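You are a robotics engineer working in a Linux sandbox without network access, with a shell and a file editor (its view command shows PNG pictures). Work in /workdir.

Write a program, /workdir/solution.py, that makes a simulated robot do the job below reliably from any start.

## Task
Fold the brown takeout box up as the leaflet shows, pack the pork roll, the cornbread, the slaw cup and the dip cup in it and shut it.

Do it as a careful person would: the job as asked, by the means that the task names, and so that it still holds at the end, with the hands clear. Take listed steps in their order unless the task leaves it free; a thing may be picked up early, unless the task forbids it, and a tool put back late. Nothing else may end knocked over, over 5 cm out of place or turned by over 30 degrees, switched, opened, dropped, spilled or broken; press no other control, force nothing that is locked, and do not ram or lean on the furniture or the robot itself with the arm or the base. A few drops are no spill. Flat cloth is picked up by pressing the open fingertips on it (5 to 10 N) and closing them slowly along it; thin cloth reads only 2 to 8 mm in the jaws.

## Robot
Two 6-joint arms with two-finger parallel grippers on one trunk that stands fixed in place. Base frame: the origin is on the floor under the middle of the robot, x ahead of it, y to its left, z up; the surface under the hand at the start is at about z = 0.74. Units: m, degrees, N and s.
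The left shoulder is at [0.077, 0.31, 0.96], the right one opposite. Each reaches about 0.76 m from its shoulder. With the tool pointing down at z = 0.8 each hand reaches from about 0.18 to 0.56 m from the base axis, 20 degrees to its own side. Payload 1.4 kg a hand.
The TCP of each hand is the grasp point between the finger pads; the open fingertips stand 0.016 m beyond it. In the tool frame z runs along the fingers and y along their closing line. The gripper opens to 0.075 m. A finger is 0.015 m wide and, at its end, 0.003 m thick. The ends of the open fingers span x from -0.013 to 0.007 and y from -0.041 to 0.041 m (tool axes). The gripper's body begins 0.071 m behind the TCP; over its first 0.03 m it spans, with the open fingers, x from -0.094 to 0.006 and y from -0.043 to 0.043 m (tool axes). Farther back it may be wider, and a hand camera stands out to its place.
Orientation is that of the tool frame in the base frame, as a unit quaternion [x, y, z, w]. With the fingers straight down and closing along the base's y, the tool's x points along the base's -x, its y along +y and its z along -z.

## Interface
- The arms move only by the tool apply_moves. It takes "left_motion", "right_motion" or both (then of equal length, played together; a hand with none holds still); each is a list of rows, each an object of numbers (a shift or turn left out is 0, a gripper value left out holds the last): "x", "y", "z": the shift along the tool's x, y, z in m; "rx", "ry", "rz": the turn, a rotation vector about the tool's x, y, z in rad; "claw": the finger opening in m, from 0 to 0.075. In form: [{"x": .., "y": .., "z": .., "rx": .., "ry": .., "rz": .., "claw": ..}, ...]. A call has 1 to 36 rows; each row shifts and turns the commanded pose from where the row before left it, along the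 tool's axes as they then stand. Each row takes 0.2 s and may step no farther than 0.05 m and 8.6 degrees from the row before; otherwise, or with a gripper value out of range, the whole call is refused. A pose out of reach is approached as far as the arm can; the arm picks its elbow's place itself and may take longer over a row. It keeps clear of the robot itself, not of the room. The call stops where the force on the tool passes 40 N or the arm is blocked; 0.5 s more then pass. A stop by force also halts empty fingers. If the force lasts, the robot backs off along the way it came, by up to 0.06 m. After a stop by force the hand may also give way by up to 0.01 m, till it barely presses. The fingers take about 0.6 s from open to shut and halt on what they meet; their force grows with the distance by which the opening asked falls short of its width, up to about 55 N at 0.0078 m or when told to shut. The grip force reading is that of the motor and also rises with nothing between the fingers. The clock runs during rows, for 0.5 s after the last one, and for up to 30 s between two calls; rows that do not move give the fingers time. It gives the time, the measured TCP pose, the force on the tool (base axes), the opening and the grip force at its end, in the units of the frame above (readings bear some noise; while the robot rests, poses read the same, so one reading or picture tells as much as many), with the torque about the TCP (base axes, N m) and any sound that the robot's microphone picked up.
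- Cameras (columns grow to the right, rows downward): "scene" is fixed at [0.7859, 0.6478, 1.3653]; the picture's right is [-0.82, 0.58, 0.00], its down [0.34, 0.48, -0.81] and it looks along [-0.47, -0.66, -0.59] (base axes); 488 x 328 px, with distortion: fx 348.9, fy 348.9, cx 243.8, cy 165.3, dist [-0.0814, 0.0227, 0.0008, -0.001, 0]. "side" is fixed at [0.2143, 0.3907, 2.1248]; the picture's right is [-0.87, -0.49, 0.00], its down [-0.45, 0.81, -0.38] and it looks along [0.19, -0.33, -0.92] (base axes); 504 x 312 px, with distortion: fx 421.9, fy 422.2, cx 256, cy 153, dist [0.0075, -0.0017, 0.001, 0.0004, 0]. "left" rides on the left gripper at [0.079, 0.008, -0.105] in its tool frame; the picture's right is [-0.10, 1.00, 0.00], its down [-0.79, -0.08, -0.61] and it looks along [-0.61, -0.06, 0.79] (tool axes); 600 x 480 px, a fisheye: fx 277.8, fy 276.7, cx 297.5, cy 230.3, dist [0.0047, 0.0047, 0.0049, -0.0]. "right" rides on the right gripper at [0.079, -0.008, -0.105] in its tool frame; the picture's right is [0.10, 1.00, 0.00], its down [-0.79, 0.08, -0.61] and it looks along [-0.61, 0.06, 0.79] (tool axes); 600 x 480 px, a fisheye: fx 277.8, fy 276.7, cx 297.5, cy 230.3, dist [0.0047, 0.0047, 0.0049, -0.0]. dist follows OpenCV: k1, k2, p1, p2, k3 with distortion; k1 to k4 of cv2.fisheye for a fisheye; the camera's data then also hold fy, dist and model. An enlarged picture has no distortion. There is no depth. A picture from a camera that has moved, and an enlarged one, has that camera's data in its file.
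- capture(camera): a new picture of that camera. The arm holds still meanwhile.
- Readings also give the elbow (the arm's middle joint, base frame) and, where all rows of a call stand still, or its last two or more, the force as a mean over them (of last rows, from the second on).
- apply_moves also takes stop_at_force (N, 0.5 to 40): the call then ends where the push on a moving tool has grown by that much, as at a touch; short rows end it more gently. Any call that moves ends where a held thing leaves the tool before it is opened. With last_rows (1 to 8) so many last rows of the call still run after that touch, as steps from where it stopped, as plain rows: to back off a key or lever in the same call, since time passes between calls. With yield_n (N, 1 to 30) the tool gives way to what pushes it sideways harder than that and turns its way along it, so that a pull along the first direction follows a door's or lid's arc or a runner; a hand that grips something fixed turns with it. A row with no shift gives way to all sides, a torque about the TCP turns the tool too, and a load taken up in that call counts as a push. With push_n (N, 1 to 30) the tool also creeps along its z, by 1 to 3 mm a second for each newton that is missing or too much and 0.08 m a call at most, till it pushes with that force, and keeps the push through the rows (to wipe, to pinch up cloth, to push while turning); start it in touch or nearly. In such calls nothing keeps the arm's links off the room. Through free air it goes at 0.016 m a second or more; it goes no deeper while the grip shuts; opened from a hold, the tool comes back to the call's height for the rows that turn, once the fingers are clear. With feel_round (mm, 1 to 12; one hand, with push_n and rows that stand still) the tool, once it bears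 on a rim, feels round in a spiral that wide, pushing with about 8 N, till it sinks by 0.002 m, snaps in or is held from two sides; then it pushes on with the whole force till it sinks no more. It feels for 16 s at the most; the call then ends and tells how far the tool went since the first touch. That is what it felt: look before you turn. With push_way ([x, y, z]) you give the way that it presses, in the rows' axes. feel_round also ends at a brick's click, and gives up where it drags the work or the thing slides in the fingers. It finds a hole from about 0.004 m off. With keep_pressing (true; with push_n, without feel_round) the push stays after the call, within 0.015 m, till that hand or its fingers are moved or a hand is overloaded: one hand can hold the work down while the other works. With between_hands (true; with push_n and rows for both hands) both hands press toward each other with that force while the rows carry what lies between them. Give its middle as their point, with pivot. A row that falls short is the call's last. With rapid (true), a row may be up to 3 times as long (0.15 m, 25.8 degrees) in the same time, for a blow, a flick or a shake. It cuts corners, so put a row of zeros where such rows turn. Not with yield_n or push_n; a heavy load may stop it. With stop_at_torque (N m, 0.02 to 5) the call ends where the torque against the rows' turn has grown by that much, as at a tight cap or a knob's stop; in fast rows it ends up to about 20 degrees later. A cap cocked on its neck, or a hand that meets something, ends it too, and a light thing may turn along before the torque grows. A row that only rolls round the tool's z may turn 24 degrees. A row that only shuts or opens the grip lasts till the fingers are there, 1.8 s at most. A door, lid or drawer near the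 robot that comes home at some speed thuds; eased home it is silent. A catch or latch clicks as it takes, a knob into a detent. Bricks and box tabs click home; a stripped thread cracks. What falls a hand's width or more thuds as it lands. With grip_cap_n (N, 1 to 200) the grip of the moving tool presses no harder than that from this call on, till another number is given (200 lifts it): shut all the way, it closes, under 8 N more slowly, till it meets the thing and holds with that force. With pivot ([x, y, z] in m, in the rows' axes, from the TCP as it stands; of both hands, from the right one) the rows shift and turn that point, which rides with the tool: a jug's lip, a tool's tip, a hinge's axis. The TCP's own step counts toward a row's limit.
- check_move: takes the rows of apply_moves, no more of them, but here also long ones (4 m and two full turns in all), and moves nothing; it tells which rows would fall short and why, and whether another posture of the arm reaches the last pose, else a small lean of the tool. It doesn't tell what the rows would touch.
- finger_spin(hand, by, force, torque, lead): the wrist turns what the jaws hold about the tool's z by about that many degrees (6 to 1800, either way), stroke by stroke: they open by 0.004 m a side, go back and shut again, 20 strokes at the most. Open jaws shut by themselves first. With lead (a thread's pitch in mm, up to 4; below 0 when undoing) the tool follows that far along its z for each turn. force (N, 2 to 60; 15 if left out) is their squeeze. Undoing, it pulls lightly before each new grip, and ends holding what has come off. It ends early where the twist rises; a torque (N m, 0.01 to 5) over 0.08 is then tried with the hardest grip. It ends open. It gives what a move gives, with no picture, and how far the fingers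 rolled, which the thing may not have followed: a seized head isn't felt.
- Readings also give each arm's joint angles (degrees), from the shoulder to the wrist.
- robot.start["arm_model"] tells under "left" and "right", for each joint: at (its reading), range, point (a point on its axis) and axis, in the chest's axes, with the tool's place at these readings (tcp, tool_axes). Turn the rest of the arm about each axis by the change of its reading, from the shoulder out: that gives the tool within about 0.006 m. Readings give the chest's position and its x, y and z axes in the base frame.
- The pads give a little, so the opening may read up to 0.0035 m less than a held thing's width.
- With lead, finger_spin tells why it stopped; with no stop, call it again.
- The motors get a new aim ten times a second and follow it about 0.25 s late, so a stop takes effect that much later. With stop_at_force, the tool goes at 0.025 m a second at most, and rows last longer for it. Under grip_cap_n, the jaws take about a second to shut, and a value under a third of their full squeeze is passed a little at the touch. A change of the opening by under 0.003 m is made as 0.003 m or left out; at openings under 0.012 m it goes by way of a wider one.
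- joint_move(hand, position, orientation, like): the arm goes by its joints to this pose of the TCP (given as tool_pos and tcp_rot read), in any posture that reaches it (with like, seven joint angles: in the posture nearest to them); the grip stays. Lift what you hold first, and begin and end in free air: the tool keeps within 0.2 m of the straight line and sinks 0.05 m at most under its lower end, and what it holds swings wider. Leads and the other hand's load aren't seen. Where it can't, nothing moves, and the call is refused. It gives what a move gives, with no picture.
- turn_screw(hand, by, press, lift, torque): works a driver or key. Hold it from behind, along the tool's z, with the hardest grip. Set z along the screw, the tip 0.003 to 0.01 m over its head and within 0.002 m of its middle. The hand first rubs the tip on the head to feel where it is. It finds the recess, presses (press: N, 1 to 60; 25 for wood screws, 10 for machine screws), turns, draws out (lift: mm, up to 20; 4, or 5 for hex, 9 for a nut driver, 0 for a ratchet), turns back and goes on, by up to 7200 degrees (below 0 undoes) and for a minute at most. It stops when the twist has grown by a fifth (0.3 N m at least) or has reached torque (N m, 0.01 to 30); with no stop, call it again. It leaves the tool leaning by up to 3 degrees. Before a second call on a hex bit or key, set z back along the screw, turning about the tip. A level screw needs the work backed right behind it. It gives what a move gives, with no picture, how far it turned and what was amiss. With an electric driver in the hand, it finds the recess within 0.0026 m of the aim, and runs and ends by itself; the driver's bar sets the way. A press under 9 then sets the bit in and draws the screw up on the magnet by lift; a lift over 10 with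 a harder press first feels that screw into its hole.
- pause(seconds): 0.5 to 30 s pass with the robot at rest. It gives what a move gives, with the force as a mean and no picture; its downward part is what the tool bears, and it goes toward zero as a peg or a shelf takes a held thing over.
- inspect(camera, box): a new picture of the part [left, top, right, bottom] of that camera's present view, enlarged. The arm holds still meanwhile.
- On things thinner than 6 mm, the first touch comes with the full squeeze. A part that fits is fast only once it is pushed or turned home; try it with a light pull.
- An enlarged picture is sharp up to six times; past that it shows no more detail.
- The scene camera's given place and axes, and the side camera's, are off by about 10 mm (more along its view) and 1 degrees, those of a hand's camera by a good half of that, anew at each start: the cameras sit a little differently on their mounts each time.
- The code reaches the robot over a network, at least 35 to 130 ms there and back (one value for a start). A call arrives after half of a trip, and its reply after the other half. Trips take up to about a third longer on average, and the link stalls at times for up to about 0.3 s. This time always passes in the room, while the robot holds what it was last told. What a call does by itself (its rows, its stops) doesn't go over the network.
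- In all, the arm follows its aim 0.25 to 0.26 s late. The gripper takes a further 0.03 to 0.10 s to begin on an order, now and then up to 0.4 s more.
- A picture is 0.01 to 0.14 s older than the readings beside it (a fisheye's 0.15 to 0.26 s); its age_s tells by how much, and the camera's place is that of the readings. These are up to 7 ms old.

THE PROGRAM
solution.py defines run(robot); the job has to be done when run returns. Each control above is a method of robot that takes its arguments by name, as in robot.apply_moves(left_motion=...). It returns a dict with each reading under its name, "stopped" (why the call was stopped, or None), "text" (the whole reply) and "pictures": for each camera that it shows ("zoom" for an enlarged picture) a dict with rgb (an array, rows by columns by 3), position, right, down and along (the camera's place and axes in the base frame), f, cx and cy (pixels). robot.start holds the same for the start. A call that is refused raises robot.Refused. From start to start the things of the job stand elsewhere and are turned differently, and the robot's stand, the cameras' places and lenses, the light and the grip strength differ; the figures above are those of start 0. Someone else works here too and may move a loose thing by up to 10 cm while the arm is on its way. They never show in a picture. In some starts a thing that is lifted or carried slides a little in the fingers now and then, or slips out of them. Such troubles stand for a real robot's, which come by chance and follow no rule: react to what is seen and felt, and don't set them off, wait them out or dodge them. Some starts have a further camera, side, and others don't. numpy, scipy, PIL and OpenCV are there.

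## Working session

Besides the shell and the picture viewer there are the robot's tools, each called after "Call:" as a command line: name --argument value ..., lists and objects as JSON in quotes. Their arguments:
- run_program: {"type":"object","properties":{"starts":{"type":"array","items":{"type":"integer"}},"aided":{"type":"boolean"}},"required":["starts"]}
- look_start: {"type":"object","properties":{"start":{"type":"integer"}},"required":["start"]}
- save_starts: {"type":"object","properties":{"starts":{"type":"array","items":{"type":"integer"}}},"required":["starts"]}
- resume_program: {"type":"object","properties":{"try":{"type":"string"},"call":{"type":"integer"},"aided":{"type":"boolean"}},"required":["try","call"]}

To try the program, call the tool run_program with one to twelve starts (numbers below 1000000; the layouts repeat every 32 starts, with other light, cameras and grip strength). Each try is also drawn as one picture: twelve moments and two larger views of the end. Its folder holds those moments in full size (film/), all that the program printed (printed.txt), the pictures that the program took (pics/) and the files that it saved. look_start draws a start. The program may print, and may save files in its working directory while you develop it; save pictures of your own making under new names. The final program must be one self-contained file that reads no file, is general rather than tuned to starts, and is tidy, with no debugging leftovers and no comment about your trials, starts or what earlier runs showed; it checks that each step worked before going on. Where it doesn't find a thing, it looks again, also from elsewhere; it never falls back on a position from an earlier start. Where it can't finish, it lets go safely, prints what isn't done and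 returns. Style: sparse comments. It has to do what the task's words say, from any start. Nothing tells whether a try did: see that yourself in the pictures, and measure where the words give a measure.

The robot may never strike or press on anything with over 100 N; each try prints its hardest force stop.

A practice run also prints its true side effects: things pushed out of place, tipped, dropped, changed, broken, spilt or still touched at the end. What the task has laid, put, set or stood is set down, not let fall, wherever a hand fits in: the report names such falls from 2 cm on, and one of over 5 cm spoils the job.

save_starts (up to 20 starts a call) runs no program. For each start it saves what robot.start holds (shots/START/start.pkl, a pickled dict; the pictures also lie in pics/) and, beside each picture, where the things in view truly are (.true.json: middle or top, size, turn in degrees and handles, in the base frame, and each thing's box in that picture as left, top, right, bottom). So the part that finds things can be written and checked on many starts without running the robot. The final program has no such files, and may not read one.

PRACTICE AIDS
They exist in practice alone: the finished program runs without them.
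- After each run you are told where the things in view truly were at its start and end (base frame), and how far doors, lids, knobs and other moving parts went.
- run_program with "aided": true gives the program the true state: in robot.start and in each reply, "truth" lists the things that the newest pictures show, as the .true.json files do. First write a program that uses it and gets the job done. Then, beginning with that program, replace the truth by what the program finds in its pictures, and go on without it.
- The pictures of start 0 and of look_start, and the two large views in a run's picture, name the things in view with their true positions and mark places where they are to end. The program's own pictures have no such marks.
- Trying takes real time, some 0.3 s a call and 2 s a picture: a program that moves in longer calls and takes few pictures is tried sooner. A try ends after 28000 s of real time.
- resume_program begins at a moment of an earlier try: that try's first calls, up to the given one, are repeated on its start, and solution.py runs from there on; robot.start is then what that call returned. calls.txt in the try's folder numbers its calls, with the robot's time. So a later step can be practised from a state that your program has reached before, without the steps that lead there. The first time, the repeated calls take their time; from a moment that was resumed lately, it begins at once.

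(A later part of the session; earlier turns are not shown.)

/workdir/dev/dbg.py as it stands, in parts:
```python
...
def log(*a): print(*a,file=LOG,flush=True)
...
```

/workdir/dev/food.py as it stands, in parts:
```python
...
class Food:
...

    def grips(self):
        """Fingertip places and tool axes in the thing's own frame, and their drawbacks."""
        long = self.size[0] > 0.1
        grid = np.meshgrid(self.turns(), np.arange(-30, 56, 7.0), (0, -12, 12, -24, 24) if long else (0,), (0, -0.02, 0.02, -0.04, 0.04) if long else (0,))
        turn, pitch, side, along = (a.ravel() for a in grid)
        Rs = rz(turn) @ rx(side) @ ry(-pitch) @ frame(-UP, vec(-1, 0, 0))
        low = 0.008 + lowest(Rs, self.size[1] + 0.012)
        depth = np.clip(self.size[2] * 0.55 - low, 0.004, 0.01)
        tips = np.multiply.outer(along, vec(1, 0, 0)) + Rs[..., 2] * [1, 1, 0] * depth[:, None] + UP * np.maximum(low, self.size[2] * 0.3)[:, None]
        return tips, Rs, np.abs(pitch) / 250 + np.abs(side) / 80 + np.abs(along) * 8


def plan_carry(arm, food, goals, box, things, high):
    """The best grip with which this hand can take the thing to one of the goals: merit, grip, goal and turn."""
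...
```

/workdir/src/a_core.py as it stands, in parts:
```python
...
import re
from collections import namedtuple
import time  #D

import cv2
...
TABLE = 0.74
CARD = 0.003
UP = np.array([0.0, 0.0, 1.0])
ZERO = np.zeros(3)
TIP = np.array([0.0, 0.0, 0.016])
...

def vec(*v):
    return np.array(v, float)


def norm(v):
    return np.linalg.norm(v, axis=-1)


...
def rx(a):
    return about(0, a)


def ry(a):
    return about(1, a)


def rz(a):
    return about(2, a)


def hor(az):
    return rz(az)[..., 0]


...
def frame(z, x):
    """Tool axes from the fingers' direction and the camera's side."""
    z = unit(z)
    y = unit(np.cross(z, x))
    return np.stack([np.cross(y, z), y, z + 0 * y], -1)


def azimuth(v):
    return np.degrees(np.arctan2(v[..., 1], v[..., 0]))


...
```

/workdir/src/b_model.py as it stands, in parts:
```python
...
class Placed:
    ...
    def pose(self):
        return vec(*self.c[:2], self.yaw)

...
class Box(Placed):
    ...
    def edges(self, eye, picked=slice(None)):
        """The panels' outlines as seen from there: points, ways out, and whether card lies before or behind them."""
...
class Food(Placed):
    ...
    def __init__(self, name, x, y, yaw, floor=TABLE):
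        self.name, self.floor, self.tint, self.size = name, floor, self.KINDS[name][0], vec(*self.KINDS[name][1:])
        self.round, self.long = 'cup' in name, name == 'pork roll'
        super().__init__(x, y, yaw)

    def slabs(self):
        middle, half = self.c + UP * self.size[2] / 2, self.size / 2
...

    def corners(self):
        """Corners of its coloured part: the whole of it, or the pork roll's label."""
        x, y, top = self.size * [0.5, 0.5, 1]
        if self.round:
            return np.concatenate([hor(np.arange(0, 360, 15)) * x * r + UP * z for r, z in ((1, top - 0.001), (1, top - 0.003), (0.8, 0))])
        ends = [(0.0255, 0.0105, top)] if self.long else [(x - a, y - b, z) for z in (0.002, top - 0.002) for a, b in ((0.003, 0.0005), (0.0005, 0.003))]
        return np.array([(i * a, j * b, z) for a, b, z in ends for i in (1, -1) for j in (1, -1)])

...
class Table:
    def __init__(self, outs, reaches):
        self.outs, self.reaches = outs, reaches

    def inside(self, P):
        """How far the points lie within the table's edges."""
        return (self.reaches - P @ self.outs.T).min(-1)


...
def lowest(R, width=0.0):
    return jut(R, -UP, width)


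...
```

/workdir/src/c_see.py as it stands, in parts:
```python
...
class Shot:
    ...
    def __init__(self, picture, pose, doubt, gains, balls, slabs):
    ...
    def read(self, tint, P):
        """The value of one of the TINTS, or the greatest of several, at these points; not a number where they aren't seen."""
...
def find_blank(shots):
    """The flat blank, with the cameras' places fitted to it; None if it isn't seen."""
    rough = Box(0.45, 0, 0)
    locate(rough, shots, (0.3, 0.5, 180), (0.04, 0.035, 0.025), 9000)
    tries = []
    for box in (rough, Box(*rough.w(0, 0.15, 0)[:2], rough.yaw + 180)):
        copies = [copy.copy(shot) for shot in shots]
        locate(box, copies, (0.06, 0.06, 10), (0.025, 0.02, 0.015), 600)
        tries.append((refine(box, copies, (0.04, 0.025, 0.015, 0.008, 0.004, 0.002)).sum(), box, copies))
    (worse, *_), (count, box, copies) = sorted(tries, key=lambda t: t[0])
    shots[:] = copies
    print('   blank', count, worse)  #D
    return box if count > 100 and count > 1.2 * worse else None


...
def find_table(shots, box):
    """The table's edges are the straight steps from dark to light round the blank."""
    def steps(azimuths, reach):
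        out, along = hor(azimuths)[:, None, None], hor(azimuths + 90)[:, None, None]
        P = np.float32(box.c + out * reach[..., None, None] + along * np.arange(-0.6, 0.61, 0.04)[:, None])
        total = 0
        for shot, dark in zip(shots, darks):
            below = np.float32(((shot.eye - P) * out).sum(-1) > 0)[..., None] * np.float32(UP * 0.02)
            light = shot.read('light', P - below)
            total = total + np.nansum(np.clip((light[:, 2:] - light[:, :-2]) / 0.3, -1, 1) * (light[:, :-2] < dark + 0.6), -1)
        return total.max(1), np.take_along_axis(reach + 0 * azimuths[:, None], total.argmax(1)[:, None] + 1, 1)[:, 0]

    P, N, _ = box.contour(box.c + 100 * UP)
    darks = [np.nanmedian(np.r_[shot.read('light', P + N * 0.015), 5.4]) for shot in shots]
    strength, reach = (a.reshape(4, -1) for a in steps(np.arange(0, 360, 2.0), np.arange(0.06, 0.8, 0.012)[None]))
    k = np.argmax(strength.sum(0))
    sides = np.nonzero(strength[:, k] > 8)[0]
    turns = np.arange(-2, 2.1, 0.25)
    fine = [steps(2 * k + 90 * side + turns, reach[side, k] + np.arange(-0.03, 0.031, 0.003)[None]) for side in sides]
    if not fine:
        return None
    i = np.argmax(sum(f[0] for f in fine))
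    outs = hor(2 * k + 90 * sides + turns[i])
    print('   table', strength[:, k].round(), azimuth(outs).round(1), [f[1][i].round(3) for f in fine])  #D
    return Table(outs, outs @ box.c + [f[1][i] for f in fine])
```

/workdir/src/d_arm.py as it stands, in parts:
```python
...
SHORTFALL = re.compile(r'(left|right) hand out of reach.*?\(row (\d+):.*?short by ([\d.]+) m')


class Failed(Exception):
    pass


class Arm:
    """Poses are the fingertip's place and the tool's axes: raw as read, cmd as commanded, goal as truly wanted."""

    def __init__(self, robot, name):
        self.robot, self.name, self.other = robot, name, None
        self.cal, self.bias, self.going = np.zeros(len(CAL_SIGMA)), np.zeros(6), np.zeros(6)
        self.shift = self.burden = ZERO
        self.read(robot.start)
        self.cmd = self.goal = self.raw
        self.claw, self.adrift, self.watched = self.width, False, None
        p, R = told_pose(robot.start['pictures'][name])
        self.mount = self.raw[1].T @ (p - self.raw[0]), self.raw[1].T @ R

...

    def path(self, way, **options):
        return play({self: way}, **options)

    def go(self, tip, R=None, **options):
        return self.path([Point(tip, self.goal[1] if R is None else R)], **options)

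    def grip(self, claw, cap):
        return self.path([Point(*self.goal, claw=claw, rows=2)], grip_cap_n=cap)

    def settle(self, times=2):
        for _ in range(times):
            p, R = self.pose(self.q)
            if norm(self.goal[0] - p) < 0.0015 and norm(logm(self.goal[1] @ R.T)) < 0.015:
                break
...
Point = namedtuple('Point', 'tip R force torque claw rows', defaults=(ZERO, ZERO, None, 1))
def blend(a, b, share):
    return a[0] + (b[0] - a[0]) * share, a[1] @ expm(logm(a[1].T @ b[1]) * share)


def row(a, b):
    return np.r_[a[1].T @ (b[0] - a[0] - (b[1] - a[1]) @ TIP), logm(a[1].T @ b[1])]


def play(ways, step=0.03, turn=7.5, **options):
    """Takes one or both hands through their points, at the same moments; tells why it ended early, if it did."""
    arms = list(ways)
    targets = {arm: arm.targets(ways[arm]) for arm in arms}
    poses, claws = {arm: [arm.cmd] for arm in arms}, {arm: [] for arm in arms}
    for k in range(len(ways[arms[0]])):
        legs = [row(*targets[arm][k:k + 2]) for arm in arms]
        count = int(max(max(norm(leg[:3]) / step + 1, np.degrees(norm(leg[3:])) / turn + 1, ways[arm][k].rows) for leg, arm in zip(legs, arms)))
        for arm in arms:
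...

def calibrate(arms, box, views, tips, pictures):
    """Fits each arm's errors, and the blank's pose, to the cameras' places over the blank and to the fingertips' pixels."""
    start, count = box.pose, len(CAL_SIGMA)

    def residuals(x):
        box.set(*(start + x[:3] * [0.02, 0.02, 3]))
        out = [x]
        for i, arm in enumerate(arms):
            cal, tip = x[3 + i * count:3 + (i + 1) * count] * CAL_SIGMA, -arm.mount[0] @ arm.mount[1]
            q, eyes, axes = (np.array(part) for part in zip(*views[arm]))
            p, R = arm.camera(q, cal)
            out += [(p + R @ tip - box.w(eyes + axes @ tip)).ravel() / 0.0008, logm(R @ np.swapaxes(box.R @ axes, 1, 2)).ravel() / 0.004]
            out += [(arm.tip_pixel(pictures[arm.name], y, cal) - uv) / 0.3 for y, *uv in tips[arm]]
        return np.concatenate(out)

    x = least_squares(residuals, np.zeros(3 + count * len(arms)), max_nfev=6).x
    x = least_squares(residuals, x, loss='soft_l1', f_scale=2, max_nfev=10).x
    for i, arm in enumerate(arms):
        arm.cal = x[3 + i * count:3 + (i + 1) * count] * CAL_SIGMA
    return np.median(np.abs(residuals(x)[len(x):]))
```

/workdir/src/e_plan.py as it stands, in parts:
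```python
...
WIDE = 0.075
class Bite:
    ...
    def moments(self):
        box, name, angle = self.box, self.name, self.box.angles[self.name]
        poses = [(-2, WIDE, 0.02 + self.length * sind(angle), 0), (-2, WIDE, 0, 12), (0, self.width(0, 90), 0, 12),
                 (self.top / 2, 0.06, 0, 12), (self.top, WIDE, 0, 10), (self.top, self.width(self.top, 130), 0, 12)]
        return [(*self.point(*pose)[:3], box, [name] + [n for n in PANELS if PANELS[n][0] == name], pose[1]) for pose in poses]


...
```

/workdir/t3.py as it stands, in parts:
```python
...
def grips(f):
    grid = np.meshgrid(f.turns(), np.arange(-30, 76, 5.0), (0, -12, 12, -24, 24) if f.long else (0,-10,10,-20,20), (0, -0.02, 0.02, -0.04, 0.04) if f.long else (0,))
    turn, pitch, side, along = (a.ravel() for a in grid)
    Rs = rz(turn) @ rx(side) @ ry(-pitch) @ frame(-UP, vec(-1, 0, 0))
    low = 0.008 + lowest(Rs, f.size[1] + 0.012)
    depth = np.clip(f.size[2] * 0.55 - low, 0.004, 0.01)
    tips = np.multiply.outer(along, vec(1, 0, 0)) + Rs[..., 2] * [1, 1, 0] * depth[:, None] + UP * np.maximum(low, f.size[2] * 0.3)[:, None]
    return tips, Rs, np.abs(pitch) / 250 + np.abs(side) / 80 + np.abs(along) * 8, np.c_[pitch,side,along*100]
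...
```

```bash
cd /workdir; cp -r src src_bak2; python3 - <<'E'
import re
def sub(f,a,b,n=1):
    s=open(f).read(); assert s.count(a)>=1,(f,a); open(f,'w').write(s.replace(a,b) if n==0 else s.replace(a,b,n))
# core
sub('src/a_core.py',"from collections import namedtuple\nimport time  #D\n","from collections import namedtuple\n")
sub('src/a_core.py',"CARD = 0.003\n","CARD = 0.003\nWIDE = 0.075\n")
sub('src/a_core.py',"def vec(*v):\n    return np.array(v, float)\n","class Failed(Exception):\n    pass\n\n\ndef vec(*v):\n    return np.array(v, float)\n\n\ndef combos(*axes):\n    return [a.ravel() for a in np.meshgrid(*axes)]\n")
# model
sub('src/b_model.py','''    def corners(self):
        """Corners of its coloured''','''    def grips(self):
        """Fingertip places and tool axes in its own frame, for each turn and each kind of grip, and the drawbacks of the kinds."""
        alongs = (0, -0.02, 0.02, -0.04, 0.04) if self.long else (0, -0.006) if self.round else (0, -0.012, -0.022)
        pitch, side, along = combos(np.arange(-30, 56, 6.0), (0, -10, 10, -20, 20), alongs)
        Rs = rx(side) @ ry(-pitch) @ frame(-UP, vec(-1, 0, 0))
        low = 0.008 + lowest(Rs, self.size[1] + 0.012)
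        depth = np.clip(self.size[2] * 0.55 - low, 0.004, 0.01)
        tips = np.c_[along, 0 * along, np.maximum(low, self.size[2] * 0.3)] + Rs[..., 2] * [1, 1, 0] * depth[:, None]
        flaws = np.abs(pitch) / 250 + np.abs(side) / 50 + np.abs(along) * (15 if self.long else 30)
        return tips @ rz(-self.turns()), rz(self.turns())[:, None] @ Rs, flaws

    def corners(self):
        """Corners of its coloured''')
sub('src/b_model.py','''        self.round, self.long = 'cup' in name, name == 'pork roll'
        super().__init__(x, y, yaw)
''','''        self.round, self.long = 'cup' in name, name == 'pork roll'
        self.wide, self.loose = min(WIDE, self.size[1] + 0.022), self.size[1] + 0.009
        super().__init__(x, y, yaw)
''')
sub('src/b_model.py','''    def __init__(self, outs, reaches):
        self.outs, self.reaches = outs, reaches

    def inside(self, P):
        """How far the points lie within the table's edges."""
        return (self.reaches - P @ self.outs.T).min(-1)
''','''    def __init__(self, yaw, reaches):
        self.yaw, self.outs, self.reaches = yaw, hor(yaw + np.arange(0, 360, 90)), reaches

    def bear(self, P):
        """Puts the edges that weren't seen just beyond these points, which are known to lie on the table."""
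        least = (P @ self.outs.T).max(0)
        self.reaches = np.where(self.reaches > least - 0.02, self.reaches, least + 0.03)

    def inside(self, P):
        """How far the points lie within the table's edges."""
        return (self.reaches - P @ self.outs.T).min(-1)
''')
sub('src/c_see.py','''    strength, reach = (a.reshape(4, -1) for a in steps(np.arange(0, 360, 2.0), np.arange(0.06, 0.8, 0.012)[None]))
    k = np.argmax(strength.sum(0))
    sides = np.nonzero(strength[:, k] > 8)[0]
    turns = np.arange(-2, 2.1, 0.25)
    fine = [steps(2 * k + 90 * side + turns, reach[side, k] + np.arange(-0.03, 0.031, 0.003)[None]) for side in sides]
    if not fine:
        return None
    i = np.argmax(sum(f[0] for f in fine))
    outs = hor(2 * k + 90 * sides + turns[i])
    print('   table', strength[:, k].round(), azimuth(outs).round(1), [f[1][i].round(3) for f in fine])  #D
    return Table(outs, outs @ box.c + [f[1][i] for f in fine])
''','''    yaws = box.yaw - 44 + np.arange(0, 360, 2.0)
    strength, reach = (a.reshape(4, -1) for a in steps(yaws, np.arange(0.06, 0.8, 0.012)[None]))
    k = np.argmax(strength.sum(0))
    turns, seen = yaws[k] + np.arange(-2, 2.1, 0.25), strength[:, k] > 8
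    fine = np.array([steps(turns + 90 * side, reach[side, k] + np.arange(-0.03, 0.031, 0.003)[None]) for side in range(4)])
    i = np.argmax(seen @ fine[:, 0])
    table = Table(turns[i] if seen.any() else box.yaw, np.where(seen, fine[:, 1, i], -np.inf))
    table.reaches += table.outs @ box.c
    log('   table', strength[:, k].round(), table.yaw, table.reaches * 1000)  #D
    return table
''')
sub('src/c_see.py',"print('   blank', count, worse)","log('   blank', count, worse)")
# arm
sub('src/d_arm.py','''class Failed(Exception):
    pass


''','')
sub('src/d_arm.py',"self.claw, self.adrift, self.watched = self.width, False, None","self.claw, self.adrift, self.watched, self.clicks = self.width, False, None, 0")
sub('src/d_arm.py','''    def path(self, way, **options):
        return play({self: way}, **options)

    def go(self, tip, R=None, **options):
        return self.path([Point(tip, self.goal[1] if R is None else R)], **options)

    def grip(self, claw, cap):
        return self.path([Point(*self.goal, claw=claw, rows=2)], grip_cap_n=cap)
''','''    def path(self, way, **options):
        play({self: way}, **options)

    def go(self, tip, R=None, **options):
        self.path([Point(tip, self.goal[1] if R is None else R)], **options)

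    def grip(self, claw, cap):
        self.path([Point(*self.goal, claw=claw, rows=2)], grip_cap_n=cap)

    def check(self, within):
        if norm(self.pos - self.goal[0]) > within:
            raise Failed(f'something is in the way of the {self.name} hand')
''')
s=open('src/d_arm.py').read()
a=s.index('def play(ways'); b=s.index('def calibrate')
s=s[:a]+'''def apart(a, b):
    return norm(row(a, b) * [1, 1, 1, 0.12, 0.12, 0.12])


def send(poses, claws, options):
    """Commands the poses row by row; tells why that was stopped, if it was."""
    arms = list(poses)
    for first in range(0, len(claws[arms[0]]), 36):
        rows = range(first, min(first + 36, len(claws[arms[0]])))
        motions = {arm.name + '_motion': [dict(zip(('x', 'y', 'z', 'rx', 'ry', 'rz'), row(*poses[arm][i:i + 2]).tolist()), **claws[arm][i]) for i in rows]
                   for arm in arms}
        reply = arms[0].robot.apply_moves(**motions, **options)
        short = {name: (first + int(number), float(by)) for name, number, by in SHORTFALL.findall(reply['text'])}
        last = min([number for number, _ in short.values()] + [rows.stop])
        arms[0].clicks += ''.join(SOUNDS.findall(reply['text'])[:1]).count('click')
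        for arm in arms[0], arms[0].other:
            arm.read(reply)
        for arm in arms:
            a, b = poses[arm][last - 1:last + 1]
            arm.cmd, arm.watched = arm.raw if reply['stopped'] else b, None
            if arm.name in short and not reply['stopped']:
                arm.cmd = blend(a, b, max(0, 1 - short[arm.name][1] / (norm(b[0] - a[0]) + 1e-6)))
            arm.adrift |= bool(reply['stopped']) or arm.name in short
        if reply['stopped'] or short:
            return reply['stopped']
    return None


def play(ways, step=0.03, turn=7.5, slips=3, **options):
    """Takes one or both hands through their points at the same moments. It goes on so many times after card has slipped from the fingers."""
    arms = list(ways)
    targets = {arm: arm.targets(ways[arm]) for arm in arms}
    poses, claws = {arm: [arm.cmd] for arm in arms}, {arm: [] for arm in arms}
    for k in range(len(ways[arms[0]])):
        legs = [row(*targets[arm][k:k + 2]) for arm in arms]
        count = int(max(max(norm(leg[:3]) / step + 1, np.degrees(norm(leg[3:])) / turn + 1, ways[arm][k].rows) for leg, arm in zip(legs, arms)))
        for arm in arms:
            claw = ways[arm][k].claw
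            arm.claw = arm.claw if claw is None else float(claw)
            poses[arm] += [blend(*targets[arm][k:k + 2], (i + 1) / count) for i in range(count)]
            claws[arm] += [{} if claw is None else {'claw': arm.claw}] + [{}] * (count - 1)
    stopped = send(poses, claws, options)
    if stopped and slips and 'left the tool' in stopped:
        k = np.argmin([apart(arms[0].pose(arms[0].q), point) for point in ways[arms[0]]])
        play({arm: way[k:] for arm, way in ways.items()}, step, turn, slips - 1, **options)
    elif stopped or max(apart(arm.cmd, poses[arm][-1]) for arm in arms) > 0.025:
        raise Failed(f'the {arms[0].name} arm was held up ({stopped or "out of reach"})')


'''+s[b:]
s=s.replace("short by ([\\d.]+) m')\n","short by ([\\d.]+) m')\nSOUNDS = re.compile(r'heard: (.*)')\n")
open('src/d_arm.py','w').write(s)
E
grep -n "meshgrid" src/e_plan.py; python3 --version; df -h /workdir | tail -1; nproc; free -g | head -2
```

```text
227:        yaw, roll, pitch = (a.ravel() for a in np.meshgrid((-8, 0, 8, 172, 180, 188), (-8, 0, 8), np.arange(-40, 41, 8.0)))
252:        pitch, flip = (a.ravel() for a in np.meshgrid(np.arange(-63, 64, 7.0), (1, -1)))
356:    along, pitch, flip = (a.ravel() for a in np.meshgrid(alongs, np.arange(-40, 41, 8.0), (1, -1)))
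373:    yaw, pitch = (a.ravel() for a in np.meshgrid(np.arange(0, 360, 15.0), np.arange(-40, 41, 10.0)))
449:        pitch, flip = (a.ravel() for a in np.meshgrid(np.arange(-40, 41, 8.0), (1, -1)))
Python 3.13.15
/dev/vda        252G  2.4G   79G   3% /
2
               total        used        free      shared  buff/cache   available
Mem:               3           0           3           0           0           3
```

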